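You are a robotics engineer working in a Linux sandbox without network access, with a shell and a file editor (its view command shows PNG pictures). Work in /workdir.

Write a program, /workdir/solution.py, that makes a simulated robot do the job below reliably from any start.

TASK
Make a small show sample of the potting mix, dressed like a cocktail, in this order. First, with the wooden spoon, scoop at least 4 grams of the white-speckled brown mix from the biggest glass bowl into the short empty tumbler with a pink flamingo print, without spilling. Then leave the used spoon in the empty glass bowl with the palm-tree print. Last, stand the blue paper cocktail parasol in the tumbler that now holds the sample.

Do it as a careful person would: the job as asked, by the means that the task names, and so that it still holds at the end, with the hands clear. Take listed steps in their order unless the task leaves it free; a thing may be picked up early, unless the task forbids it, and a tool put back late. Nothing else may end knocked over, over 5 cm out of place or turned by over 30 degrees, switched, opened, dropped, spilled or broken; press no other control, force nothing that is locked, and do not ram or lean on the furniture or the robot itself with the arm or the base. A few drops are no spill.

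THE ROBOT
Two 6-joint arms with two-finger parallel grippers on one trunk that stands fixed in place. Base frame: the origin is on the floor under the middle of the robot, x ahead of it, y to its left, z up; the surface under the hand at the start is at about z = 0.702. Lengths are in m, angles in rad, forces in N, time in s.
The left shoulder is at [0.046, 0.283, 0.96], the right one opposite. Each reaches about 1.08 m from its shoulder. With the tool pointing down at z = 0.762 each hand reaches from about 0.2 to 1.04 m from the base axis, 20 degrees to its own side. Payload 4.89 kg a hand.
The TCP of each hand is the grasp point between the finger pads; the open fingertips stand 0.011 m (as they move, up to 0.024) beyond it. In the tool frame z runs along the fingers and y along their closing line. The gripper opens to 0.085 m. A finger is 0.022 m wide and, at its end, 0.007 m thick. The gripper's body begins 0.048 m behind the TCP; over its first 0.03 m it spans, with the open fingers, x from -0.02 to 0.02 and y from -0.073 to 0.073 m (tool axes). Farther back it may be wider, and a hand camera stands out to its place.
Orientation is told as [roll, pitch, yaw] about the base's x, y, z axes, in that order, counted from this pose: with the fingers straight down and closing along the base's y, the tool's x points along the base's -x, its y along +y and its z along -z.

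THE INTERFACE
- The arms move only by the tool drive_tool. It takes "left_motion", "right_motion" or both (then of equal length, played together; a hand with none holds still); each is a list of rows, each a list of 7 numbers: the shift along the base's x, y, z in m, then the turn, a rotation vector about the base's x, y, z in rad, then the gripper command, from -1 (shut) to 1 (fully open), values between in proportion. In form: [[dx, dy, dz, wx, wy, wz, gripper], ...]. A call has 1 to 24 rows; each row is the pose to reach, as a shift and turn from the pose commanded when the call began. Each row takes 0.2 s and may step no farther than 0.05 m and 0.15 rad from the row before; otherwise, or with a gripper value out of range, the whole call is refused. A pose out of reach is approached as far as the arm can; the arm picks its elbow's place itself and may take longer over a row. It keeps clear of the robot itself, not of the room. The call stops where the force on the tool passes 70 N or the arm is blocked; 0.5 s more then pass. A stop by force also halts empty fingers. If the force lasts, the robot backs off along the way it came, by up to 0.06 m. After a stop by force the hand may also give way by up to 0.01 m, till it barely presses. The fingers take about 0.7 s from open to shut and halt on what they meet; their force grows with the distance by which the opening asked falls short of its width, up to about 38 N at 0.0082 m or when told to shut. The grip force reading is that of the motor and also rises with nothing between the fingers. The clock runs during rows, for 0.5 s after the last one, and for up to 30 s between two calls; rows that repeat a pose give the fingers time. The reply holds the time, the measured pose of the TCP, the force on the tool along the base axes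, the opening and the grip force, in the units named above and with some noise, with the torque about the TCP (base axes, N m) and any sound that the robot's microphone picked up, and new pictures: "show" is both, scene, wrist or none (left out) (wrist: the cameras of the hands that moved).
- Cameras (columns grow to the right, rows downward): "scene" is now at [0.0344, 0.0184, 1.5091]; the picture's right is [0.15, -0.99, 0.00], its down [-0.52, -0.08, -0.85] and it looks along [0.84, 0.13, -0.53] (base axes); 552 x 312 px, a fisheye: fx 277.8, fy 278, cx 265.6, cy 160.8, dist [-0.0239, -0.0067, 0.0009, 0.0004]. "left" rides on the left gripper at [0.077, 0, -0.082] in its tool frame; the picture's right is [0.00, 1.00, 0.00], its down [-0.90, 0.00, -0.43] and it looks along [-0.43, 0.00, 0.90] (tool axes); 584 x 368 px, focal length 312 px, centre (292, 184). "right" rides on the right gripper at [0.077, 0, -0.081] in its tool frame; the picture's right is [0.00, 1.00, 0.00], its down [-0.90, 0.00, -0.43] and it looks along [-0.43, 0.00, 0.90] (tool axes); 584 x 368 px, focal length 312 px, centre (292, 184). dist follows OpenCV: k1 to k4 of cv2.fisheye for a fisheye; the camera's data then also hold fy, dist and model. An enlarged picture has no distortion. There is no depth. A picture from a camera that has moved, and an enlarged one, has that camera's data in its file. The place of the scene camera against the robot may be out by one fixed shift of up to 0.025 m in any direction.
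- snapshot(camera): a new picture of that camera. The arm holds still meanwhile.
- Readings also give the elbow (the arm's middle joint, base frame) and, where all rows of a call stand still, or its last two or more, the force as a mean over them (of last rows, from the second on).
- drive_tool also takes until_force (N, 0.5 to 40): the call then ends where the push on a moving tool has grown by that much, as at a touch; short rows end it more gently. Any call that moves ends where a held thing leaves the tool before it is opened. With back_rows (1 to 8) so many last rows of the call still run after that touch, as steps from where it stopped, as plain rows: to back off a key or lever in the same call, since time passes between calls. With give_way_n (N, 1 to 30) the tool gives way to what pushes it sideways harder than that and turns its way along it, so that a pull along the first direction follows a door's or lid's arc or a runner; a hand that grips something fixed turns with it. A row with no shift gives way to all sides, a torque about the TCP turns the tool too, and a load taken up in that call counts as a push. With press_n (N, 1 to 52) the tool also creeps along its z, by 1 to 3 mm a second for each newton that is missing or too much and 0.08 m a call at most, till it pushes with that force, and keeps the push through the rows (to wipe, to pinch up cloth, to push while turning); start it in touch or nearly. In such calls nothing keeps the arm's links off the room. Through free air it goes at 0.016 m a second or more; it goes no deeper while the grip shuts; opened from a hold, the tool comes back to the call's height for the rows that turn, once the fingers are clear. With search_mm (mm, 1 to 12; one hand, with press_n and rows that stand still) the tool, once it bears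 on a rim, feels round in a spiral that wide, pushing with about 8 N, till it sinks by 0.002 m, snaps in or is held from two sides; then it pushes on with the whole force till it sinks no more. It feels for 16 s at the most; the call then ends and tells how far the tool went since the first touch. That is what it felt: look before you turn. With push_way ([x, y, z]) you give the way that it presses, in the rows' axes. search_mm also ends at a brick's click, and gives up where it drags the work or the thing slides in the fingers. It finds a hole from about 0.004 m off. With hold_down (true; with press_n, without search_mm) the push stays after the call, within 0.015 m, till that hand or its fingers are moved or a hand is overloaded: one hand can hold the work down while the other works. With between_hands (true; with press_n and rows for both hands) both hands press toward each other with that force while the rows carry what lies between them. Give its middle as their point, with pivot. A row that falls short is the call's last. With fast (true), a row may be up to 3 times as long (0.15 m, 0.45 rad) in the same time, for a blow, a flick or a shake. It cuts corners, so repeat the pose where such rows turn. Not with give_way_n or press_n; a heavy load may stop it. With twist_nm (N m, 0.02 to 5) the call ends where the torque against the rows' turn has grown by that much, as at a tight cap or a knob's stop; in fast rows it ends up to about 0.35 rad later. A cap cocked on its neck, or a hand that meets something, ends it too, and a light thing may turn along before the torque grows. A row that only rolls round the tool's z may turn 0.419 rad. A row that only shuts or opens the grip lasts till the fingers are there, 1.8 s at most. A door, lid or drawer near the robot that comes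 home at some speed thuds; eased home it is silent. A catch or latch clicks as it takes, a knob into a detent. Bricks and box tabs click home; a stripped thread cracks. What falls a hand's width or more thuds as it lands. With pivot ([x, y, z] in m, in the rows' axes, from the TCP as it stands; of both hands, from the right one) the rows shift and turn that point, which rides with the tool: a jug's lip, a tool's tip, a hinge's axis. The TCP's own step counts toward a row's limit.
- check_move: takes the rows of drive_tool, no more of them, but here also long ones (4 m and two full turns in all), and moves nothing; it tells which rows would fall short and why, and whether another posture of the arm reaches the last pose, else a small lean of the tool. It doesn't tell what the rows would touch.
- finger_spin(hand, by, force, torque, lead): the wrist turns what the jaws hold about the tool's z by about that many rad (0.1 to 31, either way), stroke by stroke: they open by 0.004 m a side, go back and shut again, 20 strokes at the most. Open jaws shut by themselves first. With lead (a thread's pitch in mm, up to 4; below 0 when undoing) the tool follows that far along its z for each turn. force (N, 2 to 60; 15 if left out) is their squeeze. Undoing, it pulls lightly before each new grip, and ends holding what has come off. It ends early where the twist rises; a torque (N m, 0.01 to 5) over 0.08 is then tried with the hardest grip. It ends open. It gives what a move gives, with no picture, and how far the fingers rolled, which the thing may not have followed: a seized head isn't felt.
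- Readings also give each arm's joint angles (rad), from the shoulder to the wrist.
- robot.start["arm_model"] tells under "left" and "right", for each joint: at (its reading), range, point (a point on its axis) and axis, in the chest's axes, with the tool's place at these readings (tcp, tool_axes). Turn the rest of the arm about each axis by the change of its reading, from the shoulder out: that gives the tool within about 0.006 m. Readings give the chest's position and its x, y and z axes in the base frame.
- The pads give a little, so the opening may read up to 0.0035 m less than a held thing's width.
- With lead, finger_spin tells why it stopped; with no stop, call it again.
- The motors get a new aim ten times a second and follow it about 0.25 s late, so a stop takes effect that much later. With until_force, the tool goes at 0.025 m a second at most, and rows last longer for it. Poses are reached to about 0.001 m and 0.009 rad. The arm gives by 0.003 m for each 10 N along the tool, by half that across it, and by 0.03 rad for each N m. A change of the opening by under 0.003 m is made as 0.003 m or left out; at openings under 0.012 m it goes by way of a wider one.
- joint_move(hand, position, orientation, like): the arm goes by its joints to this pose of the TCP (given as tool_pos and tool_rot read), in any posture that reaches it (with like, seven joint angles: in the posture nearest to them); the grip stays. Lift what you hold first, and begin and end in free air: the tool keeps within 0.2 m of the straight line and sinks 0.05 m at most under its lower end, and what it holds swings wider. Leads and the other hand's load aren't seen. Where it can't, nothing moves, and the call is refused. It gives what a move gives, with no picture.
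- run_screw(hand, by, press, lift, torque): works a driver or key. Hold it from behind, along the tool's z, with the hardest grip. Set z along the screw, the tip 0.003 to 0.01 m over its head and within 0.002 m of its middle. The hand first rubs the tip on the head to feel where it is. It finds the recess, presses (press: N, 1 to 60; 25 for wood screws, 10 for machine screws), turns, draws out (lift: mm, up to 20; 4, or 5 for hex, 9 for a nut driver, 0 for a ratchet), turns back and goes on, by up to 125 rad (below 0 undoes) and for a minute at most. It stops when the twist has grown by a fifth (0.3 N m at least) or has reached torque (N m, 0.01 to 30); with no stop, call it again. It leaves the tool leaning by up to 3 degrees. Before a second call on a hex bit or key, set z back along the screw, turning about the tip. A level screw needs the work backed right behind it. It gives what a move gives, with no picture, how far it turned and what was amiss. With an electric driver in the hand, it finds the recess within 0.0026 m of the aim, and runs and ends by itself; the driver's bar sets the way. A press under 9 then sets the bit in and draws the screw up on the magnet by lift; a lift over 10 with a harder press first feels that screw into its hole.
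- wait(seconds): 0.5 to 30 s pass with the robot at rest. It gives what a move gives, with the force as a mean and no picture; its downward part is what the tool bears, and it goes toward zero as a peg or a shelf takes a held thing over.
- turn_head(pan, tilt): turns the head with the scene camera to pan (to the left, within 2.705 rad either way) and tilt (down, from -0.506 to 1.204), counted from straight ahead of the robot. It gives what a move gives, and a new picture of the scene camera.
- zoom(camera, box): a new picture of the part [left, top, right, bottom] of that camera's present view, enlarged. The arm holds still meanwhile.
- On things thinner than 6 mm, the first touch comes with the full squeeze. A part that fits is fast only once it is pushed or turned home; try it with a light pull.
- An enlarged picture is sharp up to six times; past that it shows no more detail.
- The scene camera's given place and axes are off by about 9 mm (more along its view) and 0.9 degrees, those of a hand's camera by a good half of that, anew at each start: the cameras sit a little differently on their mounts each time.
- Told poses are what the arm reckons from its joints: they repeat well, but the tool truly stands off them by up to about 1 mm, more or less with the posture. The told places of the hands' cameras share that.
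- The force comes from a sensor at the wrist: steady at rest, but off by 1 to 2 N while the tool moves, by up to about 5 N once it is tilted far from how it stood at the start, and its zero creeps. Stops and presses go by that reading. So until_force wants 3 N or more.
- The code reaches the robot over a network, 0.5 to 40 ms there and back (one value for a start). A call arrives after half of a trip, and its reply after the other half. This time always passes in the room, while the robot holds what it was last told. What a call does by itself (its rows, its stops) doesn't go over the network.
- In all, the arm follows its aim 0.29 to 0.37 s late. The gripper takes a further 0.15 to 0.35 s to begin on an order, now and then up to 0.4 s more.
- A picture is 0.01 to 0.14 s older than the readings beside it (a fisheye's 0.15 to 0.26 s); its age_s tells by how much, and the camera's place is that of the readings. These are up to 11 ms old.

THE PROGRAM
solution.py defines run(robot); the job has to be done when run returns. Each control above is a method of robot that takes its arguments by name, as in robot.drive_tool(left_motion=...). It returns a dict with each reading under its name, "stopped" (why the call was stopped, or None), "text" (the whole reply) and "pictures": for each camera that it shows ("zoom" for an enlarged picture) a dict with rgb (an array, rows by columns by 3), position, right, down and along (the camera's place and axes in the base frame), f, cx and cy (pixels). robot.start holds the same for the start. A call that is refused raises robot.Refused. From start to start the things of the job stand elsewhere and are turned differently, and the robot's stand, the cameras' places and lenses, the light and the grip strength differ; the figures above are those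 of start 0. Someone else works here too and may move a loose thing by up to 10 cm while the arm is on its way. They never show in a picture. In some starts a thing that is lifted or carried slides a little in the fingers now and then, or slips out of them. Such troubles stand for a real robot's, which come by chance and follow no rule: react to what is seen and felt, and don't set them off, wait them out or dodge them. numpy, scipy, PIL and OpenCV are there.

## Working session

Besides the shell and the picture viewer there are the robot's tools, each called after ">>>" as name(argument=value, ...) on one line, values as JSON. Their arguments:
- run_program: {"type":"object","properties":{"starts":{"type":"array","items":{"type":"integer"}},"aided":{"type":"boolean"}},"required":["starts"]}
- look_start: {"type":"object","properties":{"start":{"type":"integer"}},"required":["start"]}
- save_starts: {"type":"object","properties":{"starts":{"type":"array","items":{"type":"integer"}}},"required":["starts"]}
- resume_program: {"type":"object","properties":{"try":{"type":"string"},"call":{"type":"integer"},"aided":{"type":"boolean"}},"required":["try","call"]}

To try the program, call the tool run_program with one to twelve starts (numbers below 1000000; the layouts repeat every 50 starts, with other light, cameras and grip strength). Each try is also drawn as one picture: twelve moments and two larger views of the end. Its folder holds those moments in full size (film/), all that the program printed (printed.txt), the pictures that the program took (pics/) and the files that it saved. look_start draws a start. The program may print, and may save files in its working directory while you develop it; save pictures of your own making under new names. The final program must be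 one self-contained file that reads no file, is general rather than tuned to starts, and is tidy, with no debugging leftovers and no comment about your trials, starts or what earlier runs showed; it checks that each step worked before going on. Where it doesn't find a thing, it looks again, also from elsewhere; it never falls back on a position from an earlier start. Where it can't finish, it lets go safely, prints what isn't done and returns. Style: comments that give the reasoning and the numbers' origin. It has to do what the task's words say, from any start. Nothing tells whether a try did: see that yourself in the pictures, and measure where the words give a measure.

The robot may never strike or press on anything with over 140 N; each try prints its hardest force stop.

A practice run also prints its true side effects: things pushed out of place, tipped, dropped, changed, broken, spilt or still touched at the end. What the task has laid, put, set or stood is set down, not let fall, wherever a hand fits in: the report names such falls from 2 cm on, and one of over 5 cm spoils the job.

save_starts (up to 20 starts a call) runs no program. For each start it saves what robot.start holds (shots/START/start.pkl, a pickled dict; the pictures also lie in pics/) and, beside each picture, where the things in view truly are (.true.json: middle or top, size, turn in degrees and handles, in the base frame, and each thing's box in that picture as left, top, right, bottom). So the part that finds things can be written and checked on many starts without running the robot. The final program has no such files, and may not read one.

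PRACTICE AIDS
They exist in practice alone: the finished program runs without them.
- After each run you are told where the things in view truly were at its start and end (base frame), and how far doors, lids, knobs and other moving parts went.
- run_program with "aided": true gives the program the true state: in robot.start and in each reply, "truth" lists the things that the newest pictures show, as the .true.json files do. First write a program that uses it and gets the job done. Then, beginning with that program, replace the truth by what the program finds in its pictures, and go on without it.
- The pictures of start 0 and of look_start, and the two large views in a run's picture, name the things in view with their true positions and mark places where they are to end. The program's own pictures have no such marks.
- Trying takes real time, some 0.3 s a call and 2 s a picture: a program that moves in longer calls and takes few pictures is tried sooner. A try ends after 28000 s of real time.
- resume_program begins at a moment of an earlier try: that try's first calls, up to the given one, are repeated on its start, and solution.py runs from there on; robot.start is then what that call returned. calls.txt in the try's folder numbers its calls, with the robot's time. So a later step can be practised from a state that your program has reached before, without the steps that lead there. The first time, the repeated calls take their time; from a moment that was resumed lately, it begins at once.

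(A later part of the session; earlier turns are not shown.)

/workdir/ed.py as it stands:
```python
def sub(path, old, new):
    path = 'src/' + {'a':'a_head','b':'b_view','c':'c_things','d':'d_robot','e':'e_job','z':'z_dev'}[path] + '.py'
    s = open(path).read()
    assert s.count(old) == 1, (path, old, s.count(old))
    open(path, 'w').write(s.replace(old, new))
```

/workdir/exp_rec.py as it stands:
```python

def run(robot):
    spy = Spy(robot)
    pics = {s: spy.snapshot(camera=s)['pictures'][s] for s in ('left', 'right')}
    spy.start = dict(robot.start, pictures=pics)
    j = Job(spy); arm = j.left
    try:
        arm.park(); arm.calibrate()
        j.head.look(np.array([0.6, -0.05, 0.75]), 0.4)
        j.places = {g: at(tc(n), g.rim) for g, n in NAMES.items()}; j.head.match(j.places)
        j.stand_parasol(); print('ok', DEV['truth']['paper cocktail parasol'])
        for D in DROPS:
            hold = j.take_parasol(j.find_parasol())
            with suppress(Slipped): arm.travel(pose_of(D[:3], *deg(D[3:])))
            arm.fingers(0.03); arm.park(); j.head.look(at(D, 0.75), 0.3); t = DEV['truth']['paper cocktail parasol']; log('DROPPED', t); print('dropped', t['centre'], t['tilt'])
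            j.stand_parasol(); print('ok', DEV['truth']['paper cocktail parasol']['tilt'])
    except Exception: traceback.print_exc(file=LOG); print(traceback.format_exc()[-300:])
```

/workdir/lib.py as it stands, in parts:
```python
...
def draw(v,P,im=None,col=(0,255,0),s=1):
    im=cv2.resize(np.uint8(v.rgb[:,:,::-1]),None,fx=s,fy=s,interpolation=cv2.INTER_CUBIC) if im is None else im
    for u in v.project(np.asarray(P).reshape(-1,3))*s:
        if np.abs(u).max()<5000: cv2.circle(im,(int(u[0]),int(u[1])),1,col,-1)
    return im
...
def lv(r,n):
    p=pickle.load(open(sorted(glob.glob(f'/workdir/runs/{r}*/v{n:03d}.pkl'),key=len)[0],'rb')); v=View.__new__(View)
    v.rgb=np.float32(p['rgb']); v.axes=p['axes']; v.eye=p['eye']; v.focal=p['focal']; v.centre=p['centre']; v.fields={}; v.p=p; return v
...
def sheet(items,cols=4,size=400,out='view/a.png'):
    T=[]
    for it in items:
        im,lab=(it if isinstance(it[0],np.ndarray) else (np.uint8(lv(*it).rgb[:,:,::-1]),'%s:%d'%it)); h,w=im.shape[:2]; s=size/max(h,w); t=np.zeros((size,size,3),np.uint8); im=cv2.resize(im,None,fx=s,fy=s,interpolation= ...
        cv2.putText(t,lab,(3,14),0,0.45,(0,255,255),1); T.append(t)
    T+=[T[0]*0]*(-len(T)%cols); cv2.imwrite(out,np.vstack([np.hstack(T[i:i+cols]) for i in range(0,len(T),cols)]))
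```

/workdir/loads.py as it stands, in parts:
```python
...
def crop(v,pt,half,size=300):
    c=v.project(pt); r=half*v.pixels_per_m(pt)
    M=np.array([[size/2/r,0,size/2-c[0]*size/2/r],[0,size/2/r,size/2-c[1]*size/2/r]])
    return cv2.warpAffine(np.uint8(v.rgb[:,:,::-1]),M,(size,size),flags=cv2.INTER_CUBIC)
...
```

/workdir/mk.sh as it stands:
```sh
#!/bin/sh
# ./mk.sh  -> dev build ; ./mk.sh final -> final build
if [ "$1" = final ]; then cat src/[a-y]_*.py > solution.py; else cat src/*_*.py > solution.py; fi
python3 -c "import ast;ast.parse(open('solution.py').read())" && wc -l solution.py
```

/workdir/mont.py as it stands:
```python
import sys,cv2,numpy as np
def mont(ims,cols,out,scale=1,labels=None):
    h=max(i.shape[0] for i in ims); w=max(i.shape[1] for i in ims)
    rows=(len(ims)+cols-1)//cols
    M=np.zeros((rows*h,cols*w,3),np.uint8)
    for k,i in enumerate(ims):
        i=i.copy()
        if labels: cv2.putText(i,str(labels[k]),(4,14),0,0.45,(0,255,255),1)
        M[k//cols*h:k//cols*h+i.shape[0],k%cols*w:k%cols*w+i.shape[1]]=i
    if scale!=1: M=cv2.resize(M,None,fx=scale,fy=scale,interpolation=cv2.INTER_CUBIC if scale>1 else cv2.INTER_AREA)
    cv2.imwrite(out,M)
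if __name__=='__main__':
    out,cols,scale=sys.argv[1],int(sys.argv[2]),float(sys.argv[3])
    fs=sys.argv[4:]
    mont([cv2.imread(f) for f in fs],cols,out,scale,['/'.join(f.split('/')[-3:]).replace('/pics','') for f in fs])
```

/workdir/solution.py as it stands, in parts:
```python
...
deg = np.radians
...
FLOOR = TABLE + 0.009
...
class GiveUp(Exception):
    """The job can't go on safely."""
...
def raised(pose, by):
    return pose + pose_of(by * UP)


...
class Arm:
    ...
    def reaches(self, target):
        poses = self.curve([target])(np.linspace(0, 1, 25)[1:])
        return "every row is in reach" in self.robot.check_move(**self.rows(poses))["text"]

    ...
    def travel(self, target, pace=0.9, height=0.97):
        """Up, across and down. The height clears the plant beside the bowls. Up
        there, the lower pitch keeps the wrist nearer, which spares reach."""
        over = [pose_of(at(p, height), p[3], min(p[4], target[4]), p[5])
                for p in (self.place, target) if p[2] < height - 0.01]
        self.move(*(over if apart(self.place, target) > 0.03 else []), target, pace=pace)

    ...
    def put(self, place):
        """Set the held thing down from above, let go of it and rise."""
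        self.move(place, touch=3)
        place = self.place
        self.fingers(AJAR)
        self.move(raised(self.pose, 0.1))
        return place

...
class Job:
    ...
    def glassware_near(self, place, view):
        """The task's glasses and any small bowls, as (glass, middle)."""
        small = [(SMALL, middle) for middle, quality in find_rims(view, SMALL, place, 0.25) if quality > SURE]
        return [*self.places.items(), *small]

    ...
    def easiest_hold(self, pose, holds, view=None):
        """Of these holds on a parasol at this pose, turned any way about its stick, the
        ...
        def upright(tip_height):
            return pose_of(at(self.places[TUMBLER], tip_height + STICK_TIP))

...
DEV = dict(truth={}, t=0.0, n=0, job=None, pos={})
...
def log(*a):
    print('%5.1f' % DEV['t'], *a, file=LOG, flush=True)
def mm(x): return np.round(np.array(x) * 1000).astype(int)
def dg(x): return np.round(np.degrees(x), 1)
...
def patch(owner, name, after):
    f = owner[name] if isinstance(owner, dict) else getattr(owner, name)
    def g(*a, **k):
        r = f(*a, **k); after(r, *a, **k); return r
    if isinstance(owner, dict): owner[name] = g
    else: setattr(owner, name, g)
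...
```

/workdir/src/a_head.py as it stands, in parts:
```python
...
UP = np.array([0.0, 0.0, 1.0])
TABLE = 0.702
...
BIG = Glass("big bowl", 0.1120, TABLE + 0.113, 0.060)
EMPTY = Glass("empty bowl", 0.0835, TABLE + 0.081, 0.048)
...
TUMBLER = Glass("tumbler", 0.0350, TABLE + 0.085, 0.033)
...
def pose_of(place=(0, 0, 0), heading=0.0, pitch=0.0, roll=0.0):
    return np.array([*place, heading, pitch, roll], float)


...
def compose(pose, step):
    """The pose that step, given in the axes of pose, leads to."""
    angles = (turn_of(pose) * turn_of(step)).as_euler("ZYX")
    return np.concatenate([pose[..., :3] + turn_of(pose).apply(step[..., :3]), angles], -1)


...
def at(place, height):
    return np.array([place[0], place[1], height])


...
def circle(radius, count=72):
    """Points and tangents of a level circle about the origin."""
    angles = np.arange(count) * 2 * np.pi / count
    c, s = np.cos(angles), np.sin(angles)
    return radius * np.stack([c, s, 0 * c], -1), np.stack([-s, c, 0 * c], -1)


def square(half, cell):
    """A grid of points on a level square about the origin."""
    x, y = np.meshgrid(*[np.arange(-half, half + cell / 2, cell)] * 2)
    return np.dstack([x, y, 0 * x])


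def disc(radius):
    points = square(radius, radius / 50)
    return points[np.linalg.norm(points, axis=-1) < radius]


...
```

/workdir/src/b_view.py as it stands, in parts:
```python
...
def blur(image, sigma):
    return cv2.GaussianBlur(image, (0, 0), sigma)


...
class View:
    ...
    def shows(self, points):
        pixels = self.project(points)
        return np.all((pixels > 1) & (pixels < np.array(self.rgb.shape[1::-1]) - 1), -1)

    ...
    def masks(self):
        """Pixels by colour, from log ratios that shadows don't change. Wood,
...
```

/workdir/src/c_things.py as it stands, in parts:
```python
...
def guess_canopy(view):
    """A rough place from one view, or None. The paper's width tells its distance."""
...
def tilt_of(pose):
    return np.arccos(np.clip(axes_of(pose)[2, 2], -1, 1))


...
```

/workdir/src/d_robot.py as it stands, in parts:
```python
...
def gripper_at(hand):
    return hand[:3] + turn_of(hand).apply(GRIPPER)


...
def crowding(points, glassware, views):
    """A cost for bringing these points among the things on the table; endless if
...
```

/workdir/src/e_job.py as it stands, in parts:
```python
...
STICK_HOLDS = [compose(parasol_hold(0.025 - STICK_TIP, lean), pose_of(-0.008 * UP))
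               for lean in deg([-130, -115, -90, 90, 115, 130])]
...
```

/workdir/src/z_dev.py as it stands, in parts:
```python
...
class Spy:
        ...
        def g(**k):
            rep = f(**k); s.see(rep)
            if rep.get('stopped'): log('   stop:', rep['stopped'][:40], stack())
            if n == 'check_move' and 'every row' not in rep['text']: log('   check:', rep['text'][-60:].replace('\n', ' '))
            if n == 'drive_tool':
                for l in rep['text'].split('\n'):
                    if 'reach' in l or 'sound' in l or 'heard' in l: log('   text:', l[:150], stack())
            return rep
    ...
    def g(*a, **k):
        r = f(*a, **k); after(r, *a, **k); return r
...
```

```bash
cd /workdir && ls runs | tail -8; cat runs/036*/log.txt | tail -40; cat lib.py | head -60; cat loads.py | head -40; tail -3 solution.py
```

```text
033_start15
033_start16
033_start17
033_start18
033_start19
034_start18
035_start18
036_start18
229.3 mount left [0 5 0] 0.2
229.3 head True [-19   4  26] ('big bowl', [900, -106], array([0, 0])) ('empty bowl', [675, -175], array([0, 0])) ('tumbler', [331, -28], array([0, 0]))
235.6   canopy 5 2 [514  48 712] 145.9 148 miss 0.2 [-7  0 -8]
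235.6   easiest 6 (array([-12,  -3, -63]), array([65.6, 16.5, -8.1]))
240.9   canopy 7 1 [515  50 715] 145.9 148 miss 0.2 [-3  1 -6]
240.9   canopy 7 1 [515  50 715] 145.9 148 miss 0.2 [-3  1 -6]
242.0   canopy 8 1 [515  50 715] 145.9 148 miss 0.2 [-4  1 -6]
242.0   canopy 8 2 [515  50 713] 148.2 148 miss 0.1 [-3  1 -8]
243.1   canopy 9 1 [514  50 713] 148.2 148 miss 0.5 [-2  0 -8]
243.1   canopy 9 3 [515  50 713] 148.4 148 miss 0.2 [-3  1 -8]
248.3 parasol taken True 0.004 [-3 -1 -9]
248.3   easiest 1 None
Traceback (most recent call last):
  File "solution.py", line 1417, in run
    j.stand_parasol(); print('ok', DEV['truth']['paper cocktail parasol'])
    ~~~~~~~~~~~~~~~^^
  File "solution.py", line 1293, in stand_parasol
    pose = self.lay_parasol(hold)
  File "solution.py", line 1255, in lay_parasol
    raise GiveUp("no room to lay the parasol down")
<run_path>.GiveUp: no room to lay the parasol down
import glob,pickle,time,sys
exec(''.join(open(f).read() for f in sorted(glob.glob('/workdir/src/[a-y]_*.py'))))
from mont import mont
def ld(r,n): return pickle.load(open(f'/workdir/runs/{r}/{n}.pkl','rb'))
def tru(p,name):
    ts=[t for t in (p.get('truth') or []) if t['name']==name]
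    return min(ts,key=lambda t:t['centre'][0]) if ts else None
TN,MN,BN,SN,PN='flamingo tumbler','medium palm-print bowl','big palm-print bowl','wooden spoon','paper cocktail parasol'
def hview(p,err,hand=None):
    if hand is None: ax=np.array([p[k] for k in('right','down','along')]).T
    else: ax=axes_of(hpose(p,hand))@CAMERA_AXES
    return View(p,ax@axes_of(err)@ax.T,ax@err[:3])
def hpose(p,h): return np.r_[p['last'][h+'_tool_pos'],p['last'][h+'_tool_rot'][::-1]]
def tspoon(t):
    c,h=np.array(t['centre']),np.array(t['handles'][0]); return c,h
def draw(v,P,im=None,col=(0,255,0),s=1):
    im=cv2.resize(np.uint8(v.rgb[:,:,::-1]),None,fx=s,fy=s,interpolation=cv2.INTER_CUBIC) if im is None else im
    for u in v.project(np.asarray(P).reshape(-1,3))*s:
        if np.abs(u).max()<5000: cv2.circle(im,(int(u[0]),int(u[1])),1,col,-1)
    return im
def wrap(a): return (a+np.pi)%(2*np.pi)-np.pi
np.set_printoptions(suppress=True,linewidth=200,precision=3)
def lv(r,n):
    p=pickle.load(open(sorted(glob.glob(f'/workdir/runs/{r}*/v{n:03d}.pkl'),key=len)[0],'rb')); v=View.__new__(View)
    v.rgb=np.float32(p['rgb']); v.axes=p['axes']; v.eye=p['eye']; v.focal=p['focal']; v.centre=p['centre']; v.fields={}; v.p=p; return v
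mm=lambda x:np.round(np.array(x)*1000,1)
def sheet(items,cols=4,size=400,out='view/a.png'):
    T=[]
    for it in items:
        im,lab=(it if isinstance(it[0],np.ndarray) else (np.uint8(lv(*it).rgb[:,:,::-1]),'%s:%d'%it)); h,w=im.shape[:2]; s=size/max(h,w); t=np.zeros((size,size,3),np.uint8); im=cv2.resize(im,None,fx=s,fy=s,interpolation=cv2.INTER_AREA); t[:im.shape[0],:im.shape[1]]=im[:size,:size]
        cv2.putText(t,lab,(3,14),0,0.45,(0,255,255),1); T.append(t)
    T+=[T[0]*0]*(-len(T)%cols); cv2.imwrite(out,np.vstack([np.hstack(T[i:i+cols]) for i in range(0,len(T),cols)]))
exec(open('lib.py').read())
import re,sys
def crop(v,pt,half,size=300):
    c=v.project(pt); r=half*v.pixels_per_m(pt)
    M=np.array([[size/2/r,0,size/2-c[0]*size/2/r],[0,size/2/r,size/2-c[1]*size/2/r]])
    return cv2.warpAffine(np.uint8(v.rgb[:,:,::-1]),M,(size,size),flags=cv2.INTER_CUBIC)
if __name__=='__main__':
  items=[]
  for f in sorted(glob.glob('runs/%s_*/log.txt'%sys.argv[1])):
    r=f.split('/')[1]
    for n in [int(m) for m in re.findall(r'scooped (\d+)',open(f).read())][:int(sys.argv[2])]:
        for k in (0,2):
            v=lv(r,n+k); sp=compose(v.p['right'],inverse(v.p['hold']))
            items.append((crop(v,spoon_point(sp,0.035),0.065),f'{r[4:]} {n+k}'))
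  sheet(items,cols=4,size=300)
            j.stand_parasol(); print('ok', DEV['truth']['paper cocktail parasol']['tilt'])
    except Exception: traceback.print_exc(file=LOG); print(traceback.format_exc()[-300:])
DROPS=[]
```

```bash
cd /workdir && python3 - <<'E'
from ed import sub
sub('e',"""# out of reach, they reach 0.008 past the stick, 0.025 from its tip.
""","""# out of reach, they reach 0.008 past the stick, 0.025 from its tip, at leans
# that keep the camera off the table when it is laid down.
""")
sub('e',"deg([-130, -115, -90, 90, 115, 130])","deg([-115, -100, 100, 115, 130])")
E
./mk.sh; cat exp_rec.py >> solution.py; echo "DROPS=[]" >> solution.py
```

```text
1407 solution.py
```

>>> resume_program(try="033_start18", call=160, aided=true)

```text
start 18: the program ran to its end; ended at 253 s after 43 calls; force stops 0; side effects: parasol is still touched; picture: runs/037_start18/film.png
truly, at the start (base frame, m): wooden spoon middle [0.545, -0.165, 0.71], turned 88.0 degrees; big palm-print bowl middle [0.9, -0.106, 0.758], turned -90.0 degrees; flamingo tumbler middle [0.331, -0.028, 0.745], turned 107.0 degrees; medium palm-print bowl middle [0.675, -0.175, 0.742], turned -85.0 degrees; paper cocktail parasol middle [0.921, 0.119, 0.83], turned -85.0 degrees; flour scoop middle [0.565, 0.13, 0.723], turned -86.0 degrees; small flamingo bowl middle [0.71, 0.195, 0.738], turned -35.0 degrees; small nursery pot middle [0.595, -0.42, 0.744], turned -90.0 degrees; plain glass tumbler middle [0.615, 0.325, 0.745], turned -20.0 degrees; potted climbing plant middle [0.79, -0.37, 0.815], turned -90.0 degrees; small palm-print bowl middle [0.725, 0.025, 0.738], turned -70.0 degrees; palm-print tumbler middle [0.74, 0.335, 0.745], turned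 0.0 degrees
truly, at the end (base frame, m): wooden spoon middle [0.602, -0.196, 0.788], turned 14.0 degrees; big palm-print bowl middle [0.9, -0.106, 0.758], turned -90.0 degrees; flamingo tumbler middle [0.331, -0.028, 0.745], turned 107.0 degrees; medium palm-print bowl middle [0.675, -0.175, 0.742], turned -85.0 degrees; paper cocktail parasol middle [0.512, 0.031, 0.836], turned -173.0 degrees; flour scoop middle [0.565, 0.13, 0.723], turned -86.0 degrees; small palm-print bowl middle [0.725, 0.025, 0.738], turned -70.0 degrees; left table drawer middle [0.455, 0.007, 0.597], slid to 0.0 (shut 0.0, open 0.3); small flamingo bowl middle [0.71, 0.195, 0.738], turned -35.0 degrees; plain glass tumbler middle [0.615, 0.325, 0.745], turned -20.0 degrees; palm-print tumbler middle [0.74, 0.335, 0.745], turned 0.0 degrees; small nursery pot middle [0.595, -0.42, 0.744], turned -90.0 degrees
truly, parts that move: left table drawer slides from 0 (shut) to 300 (open) mm: 0 at the start, 0 to 0 on the way, 0 at the end
', DEV['truth']['paper cocktail parasol'])
    ~~~~~~~~~~~~~~~^^
  File "solution.py", line 1294, in stand_parasol
    pose = self.lay_parasol(hold)
  File "solution.py", line 1256, in lay_parasol
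    raise GiveUp("no room to lay the parasol down")
<run_path>.GiveUp: no room to lay the parasol down
```

```bash
cd /workdir && cat runs/037*/log.txt | tail -22; python3 - <<'E'
exec(open('lib.py').read())
v=lv('037',10)
print(v.p['stack'], v.p['cam'])
places={g:v.p['places'][g.name] for g in (BIG,EMPTY,TUMBLER)}
middle = at(places[TUMBLER], TABLE) + (0.03, 0.17, 0)
spot = min(middle + square(0.06, 0.02).reshape(-1, 3), key=lambda spot: crowding(spot + disc(0.08), places.items(), [v]))
print(spot)
pose = pose_of(spot + 0.035 * UP, deg(-90), deg(78))
for hold in STICK_HOLDS:
  r=[]
  for turn in deg(range(0,360,15)):
    h=compose(pose_of(heading=turn),hold); hand=compose(pose,h); P=gripper_at(hand)
    r.append((round(np.degrees(tilt_of(hand))), round(P[:,2].min()-TABLE,3), round(crowding(P,places.items(),[v]),2), np.degrees(hand[3:]).round()))
  print(sorted(r,key=lambda x:x[0])[:2])
cv2.imwrite('view/a.png',draw(v,spot+circle(0.08)[0]))
E
```

```text
245.5   canopy 7 1 [514  50 716] 146.0 148 miss 0.3 [ 0  3 -5]
245.5   canopy 7 1 [514  50 716] 146.0 148 miss 0.3 [ 0  3 -5]
246.5   canopy 8 1 [514  49 715] 146.0 148 miss 0.3 [-1  4 -5]
246.5   canopy 8 2 [514  49 715] 147.8 148 miss 0.2 [ 0  4 -6]
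247.6   canopy 9 1 [514  48 715] 147.8 148 miss 0.1 [ 1  4 -5]
247.6   canopy 9 3 [514  49 715] 147.5 148 miss 0.2 [ 0  3 -6]
252.7 parasol taken True 0.004 [  0 -13  16]
252.7    check: l turned by [-0.087, -0.157, 0.192] rad about the base axes)
252.7    check: 1.396 rad; another posture of the arm reaches the last pose)
252.7    check: 1.553 rad; another posture of the arm reaches the last pose)
252.7    check: 1.693 rad; another posture of the arm reaches the last pose)
252.7    check: 1.798 rad; another posture of the arm reaches the last pose)
252.7   easiest 1 None
Traceback (most recent call last):
  File "solution.py", line 1418, in run
    j.stand_parasol(); print('ok', DEV['truth']['paper cocktail parasol'])
    ~~~~~~~~~~~~~~~^^
  File "solution.py", line 1294, in stand_parasol
    pose = self.lay_parasol(hold)
  File "solution.py", line 1256, in lay_parasol
    raise GiveUp("no room to lay the parasol down")
<run_path>.GiveUp: no room to lay the parasol down
stand_parasol>lay_parasol head
[0.421 0.082 0.702]
[(37, np.float64(0.011), np.float32(0.58), array([-90., -37.,   0.])), (40, np.float64(0.006), np.float32(0.25), array([-98., -36.,  18.]))]
[(22, np.float64(0.012), np.float32(0.28), array([-90., -22.,  -0.])), (27, np.float64(0.007), np.float32(0.02), array([-93., -22.,  16.]))]
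[(22, np.float64(0.012), np.float32(0.19), array([90., 22.,  0.])), (27, np.float64(0.007), np.float32(0.44), array([93., 22., 16.]))]
[(37, np.float64(0.011), np.float32(0.56), array([90., 37.,  0.])), (40, np.float64(0.006), np.float32(0.91), array([98., 36., 18.]))]
[(52, np.float64(0.01), np.float32(0.87), array([90., 52.,  0.])), (54, np.float64(0.005), np.float32(1.29), array([105.,  50.,  23.]))]
```

View /workdir/runs/037_start18/film.png

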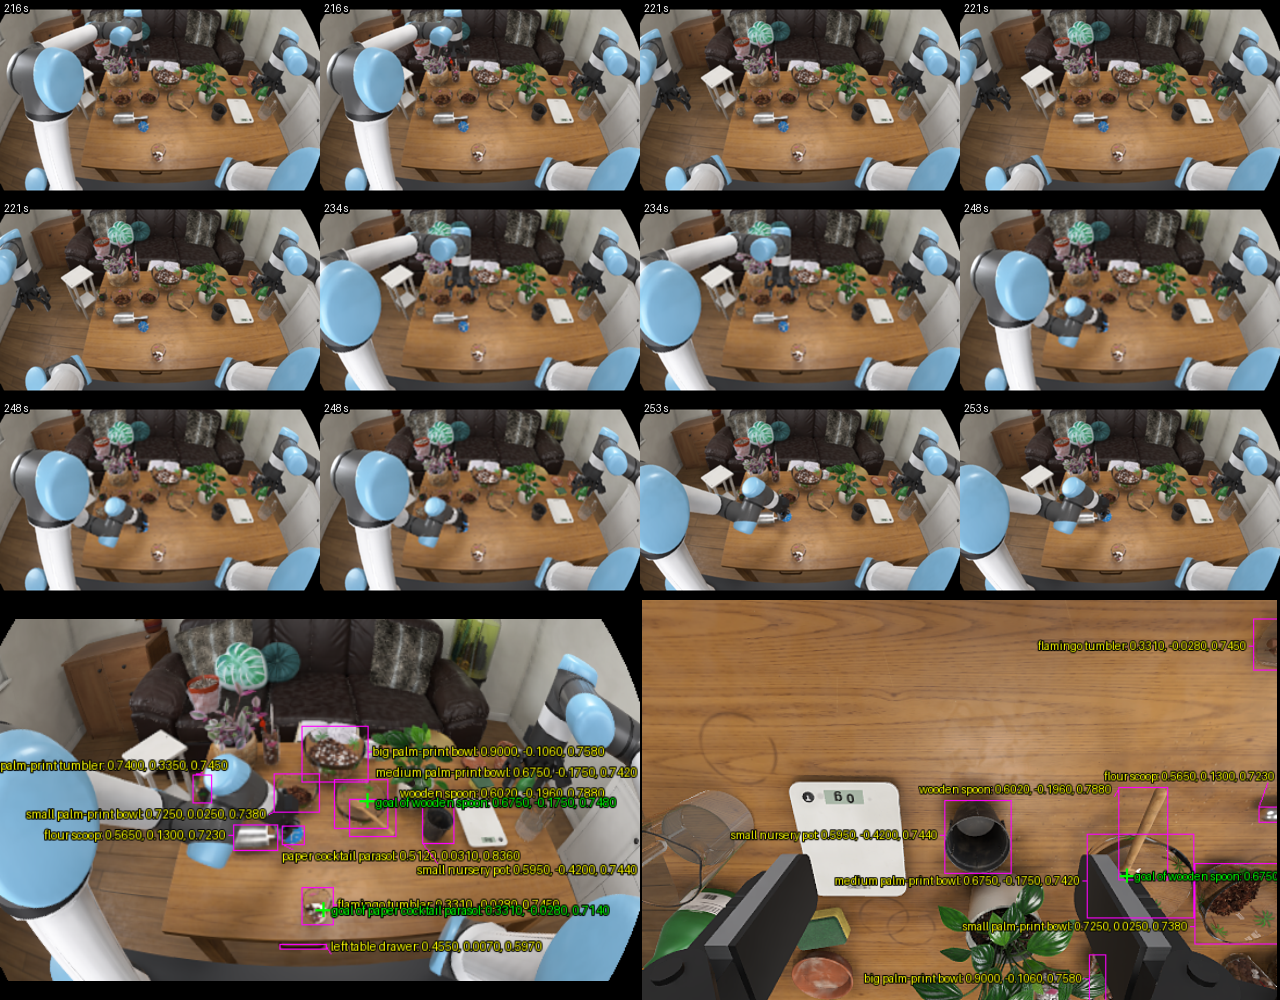

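```bash
cd /workdir && head -12 runs/037*/log.txt; tail -14 runs/037*/calls.txt | cut -c1-200; cat kin.py | head -60
```

```text
229.5 mount left [0 5 0] 0.2
229.5 head True [-19   3  26] ('big bowl', [900, -106], array([0, 0])) ('empty bowl', [675, -175], array([0, 0])) ('tumbler', [331, -28], array([0, 0]))
235.8   canopy 5 2 [514  48 711] 34.0 148 miss 0.2 [-2 -6 65]
235.8   canopy 5 2 [514  48 711] 146.0 148 miss 0.2 [-2  6 -9]
235.8   easiest 5 (array([  0,  12, -63]), array([-98.4, -21. ,  22.4]))
245.5   canopy 7 1 [514  50 716] 146.0 148 miss 0.3 [ 0  3 -5]
245.5   canopy 7 1 [514  50 716] 146.0 148 miss 0.3 [ 0  3 -5]
246.5   canopy 8 1 [514  49 715] 146.0 148 miss 0.3 [-1  4 -5]
246.5   canopy 8 2 [514  49 715] 147.8 148 miss 0.2 [ 0  4 -6]
247.6   canopy 9 1 [514  48 715] 147.8 148 miss 0.1 [ 1  4 -5]
247.6   canopy 9 3 [514  49 715] 147.5 148 miss 0.2 [ 0  3 -6]
252.7 parasol taken True 0.004 [  0 -13  16]
190 246.5 s drive_tool
191 246.6 s zoom
192 247.6 s drive_tool
193 247.6 s zoom
194 249.1 s drive_tool
195 250.9 s drive_tool
196 252.7 s drive_tool
197 252.8 s zoom
198 253.0 s check_move
199 253.0 s check_move
200 253.0 s check_move
201 253.0 s check_move
202 253.0 s check_move
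203 253.0 s check_move
import numpy as np,pickle
from scipy.spatial.transform import Rotation as Rot
from base import *
M=pickle.load(open('shots/0/start.pkl','rb'))['arm_model']
CH=np.array([0,0,0.96]); J=[0,1,3,4,5,6]
def fk(h,q):
    m=M[h]; R=np.eye(3); t=np.zeros(3); pts=[];ax=[]
    for k,j in enumerate(J):
        a=unit(m['axis'][j]); p=np.array(m['point'][j])
        pts.append(R@p+t+CH); ax.append(R@a)
        Rj=Rot.from_rotvec(a*(q[k]-m['at'][j])).as_matrix()
        t=t+R@(p-Rj@p); R=R@Rj
    return R@np.array(m['tcp'])+t+CH, R@np.array(m['tool_axes']).T, np.array(pts),np.array(ax)
def ik(h,p,R,q=None):
    m=M[h]; lo,hi=np.array(m['range'])[J].T
    q=np.array(m['at'])[J] if q is None else q.copy()
    for it in range(100):
        p0,Ra,pts,ax=fk(h,q)
        e=np.r_[p-p0,0.3*Rot.from_matrix(R@Ra.T).as_rotvec()]
        if np.linalg.norm(e)<1e-4: break
        Jm=np.vstack([np.cross(ax,p0-pts).T,0.3*ax.T])
        dq=Jm.T@np.linalg.solve(Jm@Jm.T+1e-4*np.eye(6),e)
        q=np.clip(q+dq*min(1,0.25/np.abs(dq).max()),lo,hi)
    return q,np.linalg.norm(e)
def Rz(a): return Rot.from_euler('z',a).as_matrix()
def Ry(a): return Rot.from_euler('y',a).as_matrix()
def Rx(a): return Rot.from_euler('x',a).as_matrix()
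def tool(tip,h,th,L,a):
    S=Rz(h)@Ry(th); R=S@Ry(-a)@R0
    return np.array(tip)-S[:,0]*L-R[:,2]*0.015,R
if __name__=='__main__':
    d=np.radians
    for B in [(0.95,-0.006),(0.95,-0.106),(0.85,-0.106)]:
      for L,a in [(0.16,30),(0.2,20),(0.2,30),(0.24,15),(0.24,20),(0.24,30)]:
        for h in [0,15,30]:
            u=np.array([np.cos(d(h)),np.sin(d(h)),0]); out=[]
            for r,z,th in [(-0.04,0.84,45),(-0.04,0.77,45),(-0.0,0.74,38),(0.05,0.74,27),(0.08,0.77,18),(0.08,0.84,0)]:
                p,R=tool(np.array([*B,z])+u*r,d(h),d(th),L,d(a)); q,e=ik('right',p,R)
                out.append('%.2f'%q[2] if e<1e-3 else 'X%.0f'%(e*1000))
            print(B,L,a,h,out)
```

```bash
cd /workdir && python3 - <<'E'
from ed import sub
sub('z',"log('   check:', rep['text'][-60:].replace('\\n', ' '))","log('   check:', rep['text'][-DEV.get('chk', 60):].replace('\\n', ' '))")
sub('e','''    def easiest_hold(self, pose, holds, view=None):
        """Of these holds on a parasol at this pose, turned any way about its stick, the
        one in reach that has the hand most upright, ahead and on its own side.
        With a view, it also keeps the gripper off the things in it."""
        arm = self.left
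        glassware = view and self.glassware_near(pose, view)

        def cost(hold):
            hand = compose(pose, hold)
''','''    def easiest(self, poses, holds, view=None):
        """Of these poses of the parasol and holds, turned any way about its stick, the
        pair in reach that has the hand most upright, ahead and on its own side.
        With a view, it also keeps the gripper off the things in it."""
        arm = self.left
        glassware = view and self.glassware_near(poses[0], view)

        def cost(pair):
            hand = compose(*pair)
''')
sub('e','''        free = [hold for hold in sorted(turned, key=cost)[:20] if cost(hold) < np.inf]
        return next((hold for hold in free
                     if all(arm.reaches(raised(compose(pose, hold), up)) for up in (0.1, 0))), None)
''','''        free = [pair for pair in sorted(itertools.product(poses, turned), key=cost)[:30] if cost(pair) < np.inf]
        return next((pair for pair in free if all(arm.reaches(raised(compose(*pair), up)) for up in (0.1, 0))), None)
''')
sub('e','''        hold = next((h for h in (self.easiest_hold(pose, holds, view) for holds in choices) if h is not None), None)
        if hold is None:
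''','''        _, hold = next(filter(None, (self.easiest([pose], holds, view) for holds in choices)), (None, None))
        if hold is None:
''')
sub('e','''        pose = pose_of(spot + 0.035 * UP, deg(-90), deg(78))
        hold = self.easiest_hold(pose, [hold], view)
        if hold is None:
            raise GiveUp("no room to lay the parasol down")
        arm.travel(raised(compose(pose, hold), 0.06))
        arm.put(compose(pose, hold))
        return pose
''','''        poses = [pose_of(spot + 0.035 * UP, heading, deg(78)) for heading in deg(range(0, 360, 45))]
        pair = self.easiest(poses, [hold], view)
        if pair is None:
            raise GiveUp("no room to lay the parasol down")
        arm.travel(raised(compose(*pair), 0.06))
        arm.put(compose(*pair))
        return pair[0]
''')
sub('e','''        hold = self.easiest_hold(upright(FLOOR), [hold])
        if hold is None:
''','''        _, hold = self.easiest([upright(FLOOR)], [hold]) or (None, None)
        if hold is None:
''')
sub('z',"patch(Job, 'easiest_hold', lambda r, s, p, h, v=None: log('  easiest', len(h), r if r is None else (mm(r[:3]), dg(compose(p, r)[3:]))))",
 "patch(Job, 'easiest', lambda r, s, p, h, v=None: log('  easiest', len(h), r if r is None else (mm(r[1][:3]), dg(compose(*r)[3:]))))")
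E
./mk.sh; cat exp_rec.py >> solution.py; echo "DROPS=[]; DEV['chk']=400" >> solution.py
```

```text
1406 solution.py
```

>>> resume_program(try="033_start18", call=160, aided=true)

```text
start 18: the program ran to its end; ended at 312 s after 91 calls; force stops 0; side effects: none; picture: runs/038_start18/film.png
truly, at the start (base frame, m): wooden spoon middle [0.545, -0.165, 0.71], turned 88.0 degrees; big palm-print bowl middle [0.9, -0.106, 0.758], turned -90.0 degrees; flamingo tumbler middle [0.331, -0.028, 0.745], turned 107.0 degrees; medium palm-print bowl middle [0.675, -0.175, 0.742], turned -85.0 degrees; paper cocktail parasol middle [0.921, 0.119, 0.83], turned -85.0 degrees; flour scoop middle [0.565, 0.13, 0.723], turned -86.0 degrees; small flamingo bowl middle [0.71, 0.195, 0.738], turned -35.0 degrees; small nursery pot middle [0.595, -0.42, 0.744], turned -90.0 degrees; plain glass tumbler middle [0.615, 0.325, 0.745], turned -20.0 degrees; potted climbing plant middle [0.79, -0.37, 0.815], turned -90.0 degrees; small palm-print bowl middle [0.725, 0.025, 0.738], turned -70.0 degrees; palm-print tumbler middle [0.74, 0.335, 0.745], turned 0.0 degrees
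truly, at the end (base frame, m): wooden spoon middle [0.602, -0.196, 0.788], turned 14.0 degrees; big palm-print bowl middle [0.9, -0.106, 0.758], turned -90.0 degrees; flamingo tumbler middle [0.331, -0.028, 0.745], turned 107.0 degrees; medium palm-print bowl middle [0.675, -0.175, 0.742], turned -85.0 degrees; paper cocktail parasol middle [0.308, -0.04, 0.76], turned -57.0 degrees; small nursery pot middle [0.595, -0.42, 0.744], turned -90.0 degrees
truly, parts that move: left table drawer slides from 0 (shut) to 300 (open) mm: 0 at the start, 0 to 0 on the way, 0 at the end
ok {'name': 'paper cocktail parasol', 'centre': [0.308, -0.04, 0.76], 'size': [0.067, 0.067, 0.1], 'yaw': -57.0, 'tilt': 10, 'foot_top_z': [0.704, 0.816]}
```

```bash
cd /workdir && cat runs/038*/log.txt | tail -60 | cut -c1-420
```

```text
229.3 mount left [0 5 0] 0.2
229.3 head True [-19   4  27] ('big bowl', [900, -106], array([0, 0])) ('empty bowl', [675, -175], array([0, 0])) ('tumbler', [331, -28], array([0, 0]))
235.7   canopy 5 2 [514  48 712] 145.4 148 miss 0.2 [-7 -1 -8]
235.7   easiest 5 (array([-12,   3, -63]), array([-95.7, -21.9,  25.6]))
245.0   canopy 7 1 [514  49 715] 145.4 148 miss 0.4 [-4  0 -6]
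245.0   canopy 7 1 [514  49 715] 145.4 148 miss 0.4 [-4  0 -6]
246.1   canopy 8 1 [514  49 715] 145.4 148 miss 0.4 [-4  0 -6]
246.1   canopy 8 2 [514  49 715] 147.8 148 miss 0.2 [-3  1 -6]
247.2   canopy 9 1 [515  49 715] 147.8 148 miss 0.1 [-3  2 -6]
247.2   canopy 9 3 [514  49 715] 147.7 148 miss 0.3 [-3  1 -6]
252.6 parasol taken True 0.004 [-4  1 -6]
252.6    check: left hand would fall short: row 19, 20, 21, 22, 23, 24 (row 19: joint 6 at its end (1 is at the shoulder); short by 0.002 m and 1.466 rad; no clear posture reaches the last pose from here; it does with the tool turned by [0.105, -0.122, 0.209] rad about the base axes)
252.6    check: left hand would fall short: row 18, 19, 20, 21, 22, 23, 24 (row 18: joint 6 at its end (1 is at the shoulder); short by 0.003 m and 1.623 rad; no clear posture reaches the last pose from here; it does with the tool turned by [-0.035, -0.175, 0.192] rad about the base axes)
252.6    check: left hand would fall short: row 20, 21, 22, 23, 24 (row 20: joint 6 at its end (1 is at the shoulder); short by 0.002 m and 1.292 rad; another posture of the arm reaches the last pose)
252.6    check: left hand would fall short: row 17, 18, 19, 20, 21, 22, 23, 24 (row 17: joint 6 at its end (1 is at the shoulder); short by 0.003 m and 1.745 rad; no clear posture reaches the last pose from here; it does with the tool turned by [-0.175, 0.052, -0.192] rad about the base axes)
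252.6    check: left hand would fall short: row 21, 22, 23, 24 (row 21: joint 6 at its end (1 is at the shoulder); short by 0.003 m and 1.082 rad; another posture of the arm reaches the last pose)
252.6    check: left hand would fall short: row 22, 23, 24 (row 22: the arm would meet the robot's body; short by 0.01 m and 0.087 rad; no clear posture reaches the last pose from here; it does with the tool turned by [0.157, 0.035, 0.209] rad about the base axes)
252.6    check: left hand would fall short: row 19, 20, 21, 22, 23, 24 (row 19: the arm would meet the robot's body; short by 0.004 m and 0.035 rad; another posture of the arm reaches the last pose)
252.6    check: left hand would fall short: row 24 (row 24: the arm would meet the robot's body; short by 0.006 m and 0.105 rad; no clear posture reaches the last pose from here; it does with the tool turned by [-0.087, -0.157, 0.192] rad about the base axes)
252.6   easiest 1 (array([-12,   3, -63]), array([-30. ,  50. ,  23.2]))
262.5    * MOVED paper cocktail parasol [ 10   1 -13] tilt 70 stand_parasol>lay_parasol
269.3   canopy 12 2 [435  79 722] 72.2 70 miss 0.3 [-6  1  1]
269.3   easiest 2 (array([-9,  2, 38]), array([-45.5, -27. ,  -4.7]))
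274.8   canopy 14 1 [435  78 729] 72.2 70 miss 0.1 [-1 -1 -1]
274.8   canopy 14 1 [435  78 729] 72.2 70 miss 0.1 [-1 -1 -1]
275.8   canopy 15 1 [436  78 728] 72.2 70 miss 0.1 [0 0 0]
275.8   canopy 15 2 [436  77 728] 71.5 70 miss 0.2 [-1  1  1]
276.9   canopy 16 1 [437  78 728] 71.5 70 miss 0.1 [-1  1  1]
276.9   canopy 16 3 [437  77 728] 70.7 70 miss 0.3 [-1  1  1]
282.1 parasol taken True 0.0032 [-3  0 -2]
282.1   easiest 1 (array([ 5,  8, 38]), array([60., 45., -0.]))
292.2   track 17 tumbler 0.0 q 0.59 [0 0]
293.3   track 18 tumbler 0.0 q 0.40 [0 0]
300.5 parasol set -150.0 [-1  1 -2]
306.4   canopy 20 2 [303 -44 785] 10.8 10 miss 0.2 [ 2 -1  2]
306.4   track 21 tumbler 0.0 q 0.41 [0 0]
```

```bash
cd /workdir && ./mk.sh; cat exp_rec.py >> solution.py; echo "DROPS=[[0.72,0.03,0.97,0,0,0],[0.80,0.09,0.97,0,10,0],[0.62,0.04,0.97,0,0,10],[0.57,0.12,0.97,0,0,0],[0.45,0.0,0.97,0,0,0],[0.70,0.05,0.97,0,10,10]]" >> solution.py
```

```text
1406 solution.py
```

>>> resume_program(try="033_start18", call=160, aided=true)

```text
start 18: the program ran to its end; ended at 512 s after 264 calls; force stops 0; side effects: parasol was dropped, not set down; picture: runs/039_start18/film.png
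truly, at the start (base frame, m): wooden spoon middle [0.545, -0.165, 0.71], turned 88.0 degrees; big palm-print bowl middle [0.9, -0.106, 0.758], turned -90.0 degrees; flamingo tumbler middle [0.331, -0.028, 0.745], turned 107.0 degrees; medium palm-print bowl middle [0.675, -0.175, 0.742], turned -85.0 degrees; paper cocktail parasol middle [0.921, 0.119, 0.83], turned -85.0 degrees; flour scoop middle [0.565, 0.13, 0.723], turned -86.0 degrees; small flamingo bowl middle [0.71, 0.195, 0.738], turned -35.0 degrees; small nursery pot middle [0.595, -0.42, 0.744], turned -90.0 degrees; plain glass tumbler middle [0.615, 0.325, 0.745], turned -20.0 degrees; potted climbing plant middle [0.79, -0.37, 0.815], turned -90.0 degrees; small palm-print bowl middle [0.725, 0.025, 0.738], turned -70.0 degrees; palm-print tumbler middle [0.74, 0.335, 0.745], turned 0.0 degrees
truly, at the end (base frame, m): wooden spoon middle [0.602, -0.196, 0.788], turned 14.0 degrees; big palm-print bowl middle [0.9, -0.106, 0.758], turned -90.0 degrees; flamingo tumbler middle [0.331, -0.028, 0.745], turned 107.0 degrees; medium palm-print bowl middle [0.675, -0.175, 0.742], turned -85.0 degrees; paper cocktail parasol middle [0.822, 0.105, 0.72], turned -118.0 degrees; small nursery pot middle [0.595, -0.42, 0.744], turned -90.0 degrees
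truly, parts that move: left table drawer slides from 0 (shut) to 300 (open) mm: 0 at the start, 0 to 0 on the way, 0 at the end
ok {'name': 'paper cocktail parasol', 'centre': [0.31, -0.038, 0.759], 'size': [0.067, 0.067, 0.1], 'yaw': -111.0, 'tilt': 16, 'foot_top_z': [0.699, 0.819]}
dropped [0.716, 0.033, 0.77] 5
ok 19
dropped [0.822, 0.105, 0.72] 70
~~~~~~^^
  File "solution.py", line 1287, in stand_parasol
    pose, settings = self.find_parasol(), 0
                     ~~~~~~~~~~~~~~~~~^^
  File "solution.py", line 1185, in find_parasol
    raise GiveUp("the parasol is nowhere to be seen")
<run_path>.GiveUp: the parasol is nowhere to be seen
```

```bash
cd /workdir && cat runs/039*/log.txt | grep -v 'canopy .* 1 \[' | grep -v track | tail -n +18 | cut -c1-170 | head -120
```

```text
262.3    * MOVED paper cocktail parasol [ 10   0 -15] tilt 70 stand_parasol>lay_parasol
269.0   canopy 12 2 [436  76 722] 71.5 70 miss 0.2 [-7 -2  1]
269.0   easiest 2 (array([-8, -5, 38]), array([-37.3, -25.1, -14.9]))
275.2   canopy 15 2 [437  75 728] 71.1 70 miss 0.0 [-1 -1  1]
276.3   canopy 16 3 [437  75 728] 71.3 70 miss 0.1 [-1  0  0]
279.6    * MOVED paper cocktail parasol [6 0 1] tilt 70 stand_parasol>take_parasol
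281.2    stop: stopped in row 6 (left hand): the held t stand_parasol>take_parasol
287.3   canopy 18 2 [439  76 723] 72.1 70 miss 0.3 [-5 -2  0]
287.3   easiest 2 (array([-8, -5, 38]), array([-35.9, -25.9, -14.7]))
293.5   canopy 21 2 [441  74 728] 71.5 70 miss 0.2 [-1 -1  0]
294.6   canopy 22 3 [440  74 728] 71.6 70 miss 0.2 [-1  0  0]
299.4    stop: stopped in row 6 (left hand): the held t stand_parasol>take_parasol
305.4   canopy 24 2 [425  55 723] 71.6 70 miss 0.2 [-5 -4 -1]
305.4   easiest 2 (array([-7, -7, 38]), array([-16.9, -25.3, -15.4]))
310.9   canopy 27 2 [427  54 728] 71.5 70 miss 0.2 [0 0 0]
311.9   canopy 28 3 [427  54 728] 71.4 70 miss 0.1 [ 0 -1  0]
317.1 parasol taken True 0.0036 [-1  0 -1]
317.1   easiest 1 (array([ 5,  8, 38]), array([60., 45., -0.]))
330.7    stop: stopped in row 2 (left hand): the force  stand_parasol>set_parasol
333.9 parasol set -150.0 [ 1  3 -3]
339.9   canopy 32 2 [304 -46 783] 17.4 16 miss 0.2 [-3  0  2]
351.1   canopy 37 2 [304 -46 783] 18.9 16 miss 0.2 [-3  0  3]
351.1   easiest 1 (array([ 0,  0, 37]), array([ -3.2, -13.3,  13.6]))
355.6   canopy 39 2 [306 -44 787] 15.6 16 miss 0.2 [-1 -1 -1]
356.7   canopy 40 3 [307 -44 786] 16.0 16 miss 0.2 [ 0 -2  1]
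362.1 parasol taken True 0.0036 [ 0 -2 -1]
369.0    * MOVED paper cocktail parasol [  -3   -2 -132] tilt 2 
373.6    * MOVED paper cocktail parasol [ 0  4 -1] tilt 5 
373.6 DROPPED {'name': 'paper cocktail parasol', 'centre': [0.716, 0.033, 0.77], 'size': [0.067, 0.067, 0.1], 'yaw': -110.0, 'tilt': 5, 'foot_top_z': [0.717, 0.823]}
379.4   canopy 45 2 [718  36 796] 6.9 6 miss 0.2 [ 3 -1  2]
379.4   easiest 1 (array([ 0,  0, 37]), array([ 0. , -0.7, -6.9]))
384.3    * MOVED paper cocktail parasol [ 0  5 -2] tilt 24 stand_parasol>take_parasol>close_in
384.3 parasol taken False 0.0203 
386.1    * MOVED paper cocktail parasol [-1  4 -2] tilt 31 stand_parasol>find_parasol>measure_parasol
387.8   canopy 49 2 [714  66 786] 32.2 31 miss 0.2 [2 1 1]
387.8   easiest 1 (array([ 0,  0, 37]), array([ -0. ,  -2.7, -32.1]))
392.4   canopy 51 2 [713  65 788] 31.2 31 miss 0.1 [ 2 -1 -1]
393.5   canopy 52 3 [713  65 788] 31.1 31 miss 0.1 [ 2 -1 -1]
398.8 parasol taken True 0.0036 [ 1  0 -1]
398.8   easiest 1 (array([ 0,  0, 37]), array([0., 0., 0.]))
410.6    * MOVED paper cocktail parasol [ 6  0 -3] tilt 19 stand_parasol>set_parasol
412.0 parasol set -150.0 [ 5  0 -4]
416.1   canopy 56 2 [304 -44 783] 160.8 19 miss 0.1 [ 2 -2 55]
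416.1   canopy 56 2 [304 -44 783] 19.2 19 miss 0.1 [2 2 2]
427.5   canopy 61 2 [303 -45 780] 20.4 19 miss 0.2 [2 2 3]
427.5   easiest 1 (array([ 0,  0, 37]), array([ -0. , -19.8,   4.9]))
432.1   canopy 63 2 [306 -43 785] 19.2 19 miss 0.2 [-1  1  0]
433.2   canopy 64 3 [306 -43 785] 19.3 19 miss 0.2 [-1  0  0]
438.6 parasol taken True 0.0036 [-1  0 -1]
448.5    * MOVED paper cocktail parasol [  35   15 -184] tilt 70 
448.5    text: heard: thud 
453.1 DROPPED {'name': 'paper cocktail parasol', 'centre': [0.822, 0.105, 0.72], 'size': [0.067, 0.067, 0.1], 'yaw': -118.0, 'tilt': 70, 'foot_top_z': [0.662, 0.778]}
Traceback (most recent call last):
  File "solution.py", line 1422, in run
    j.stand_parasol(); print('ok', DEV['truth']['paper cocktail parasol']['tilt'])
    ~~~~~~~~~~~~~~~^^
  File "solution.py", line 1287, in stand_parasol
    pose, settings = self.find_parasol(), 0
                     ~~~~~~~~~~~~~~~~~^^
  File "solution.py", line 1185, in find_parasol
    raise GiveUp("the parasol is nowhere to be seen")
<run_path>.GiveUp: the parasol is nowhere to be seen
```

```bash
cd /workdir && python3 - <<'E'
exec(open('loads.py').read().split("if __name__")[0])
fs=sorted(glob.glob('runs/039*/v*.pkl')); N=len(fs); print(N)
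items=[]
for n in range(65,N+1):
    v=lv('039',n); c=np.array([0.822,0.105,0.72]); g=guess_canopy(v)
    print(n,v.p['cam'],v.p['stack'],v.shows(c), None if g is None else mm(g), v.masks['blue'].sum())
    if v.shows(c): items.append((crop(v,c,0.15,400),f'{n}'))
sheet(items,cols=4,size=300)
E
```

```text
78
65 head  True None 38.0
66 head stand_parasol>find_parasol>overviews True None 2.0
67 head stand_parasol>find_parasol>overviews True None 53.0
68 head stand_parasol>find_parasol>overviews False None 0.0
69 head stand_parasol>find_parasol>overviews True None 2.0
70 right stand_parasol>find_parasol>overviews False None 0.0
71 right stand_parasol>find_parasol>overviews False None 0.0
72 left stand_parasol>find_parasol>overviews False None 0.0
73 right stand_parasol>find_parasol>overviews True None 16.0
74 right stand_parasol>find_parasol>overviews True None 25.0
75 left stand_parasol>find_parasol>overviews True None 9.0
76 right stand_parasol>find_parasol>overviews False None 0.0
77 right stand_parasol>find_parasol>overviews True None 25.0
78 left stand_parasol>find_parasol>overviews True None 14.0
```

View /workdir/view/a.png

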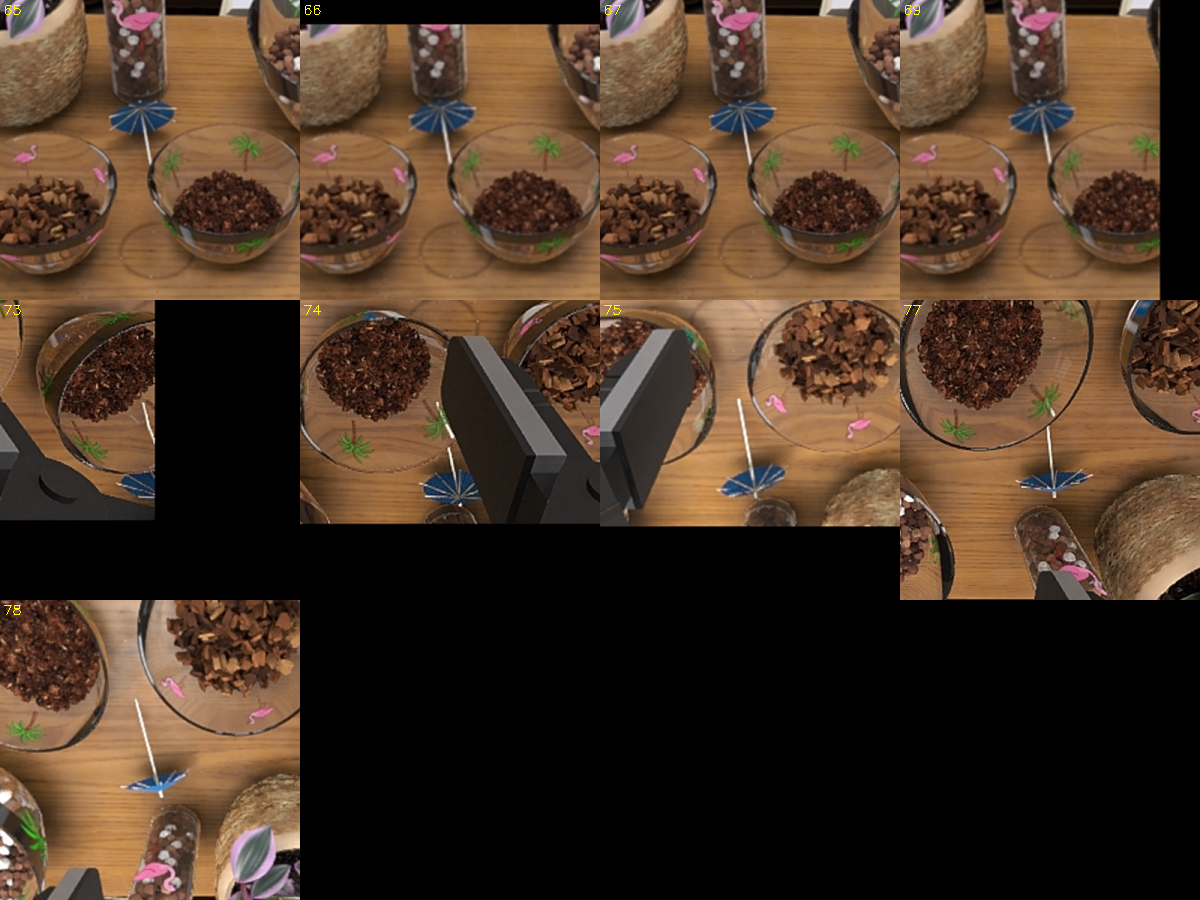

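```bash
cd /workdir && python3 - <<'E'
exec(open('loads.py').read().split("if __name__")[0])
items=[]
for r,n in [('039',66),('039',67),('039',68),('039',69),('039',75),('039',77),('039',78),('039',72)]:
    v=lv(r,n)
    R,G,B=np.moveaxis(np.log(blur(v.rgb,0.7)+8.0),-1,0); rg,gb=R-G,G-B
    im=np.uint8(v.rgb[:,:,::-1]).copy()
    loose=(rg<-0.3)&(gb<-0.2)
    im[loose]=(0,255,0); im[v.masks['blue']>0]=(0,0,255)
    print(n,im.shape,loose.sum(),v.masks['blue'].sum())
    items.append((im,str(n)))
sheet(items,cols=4,size=350)
E
```

```text
66 (552, 552, 3) 123 2.0
67 (552, 552, 3) 367 53.0
68 (552, 552, 3) 0 0.0
69 (552, 552, 3) 140 2.0
75 (368, 584, 3) 185 9.0
77 (368, 584, 3) 206 25.0
78 (368, 584, 3) 134 14.0
72 (368, 584, 3) 0 0.0
```

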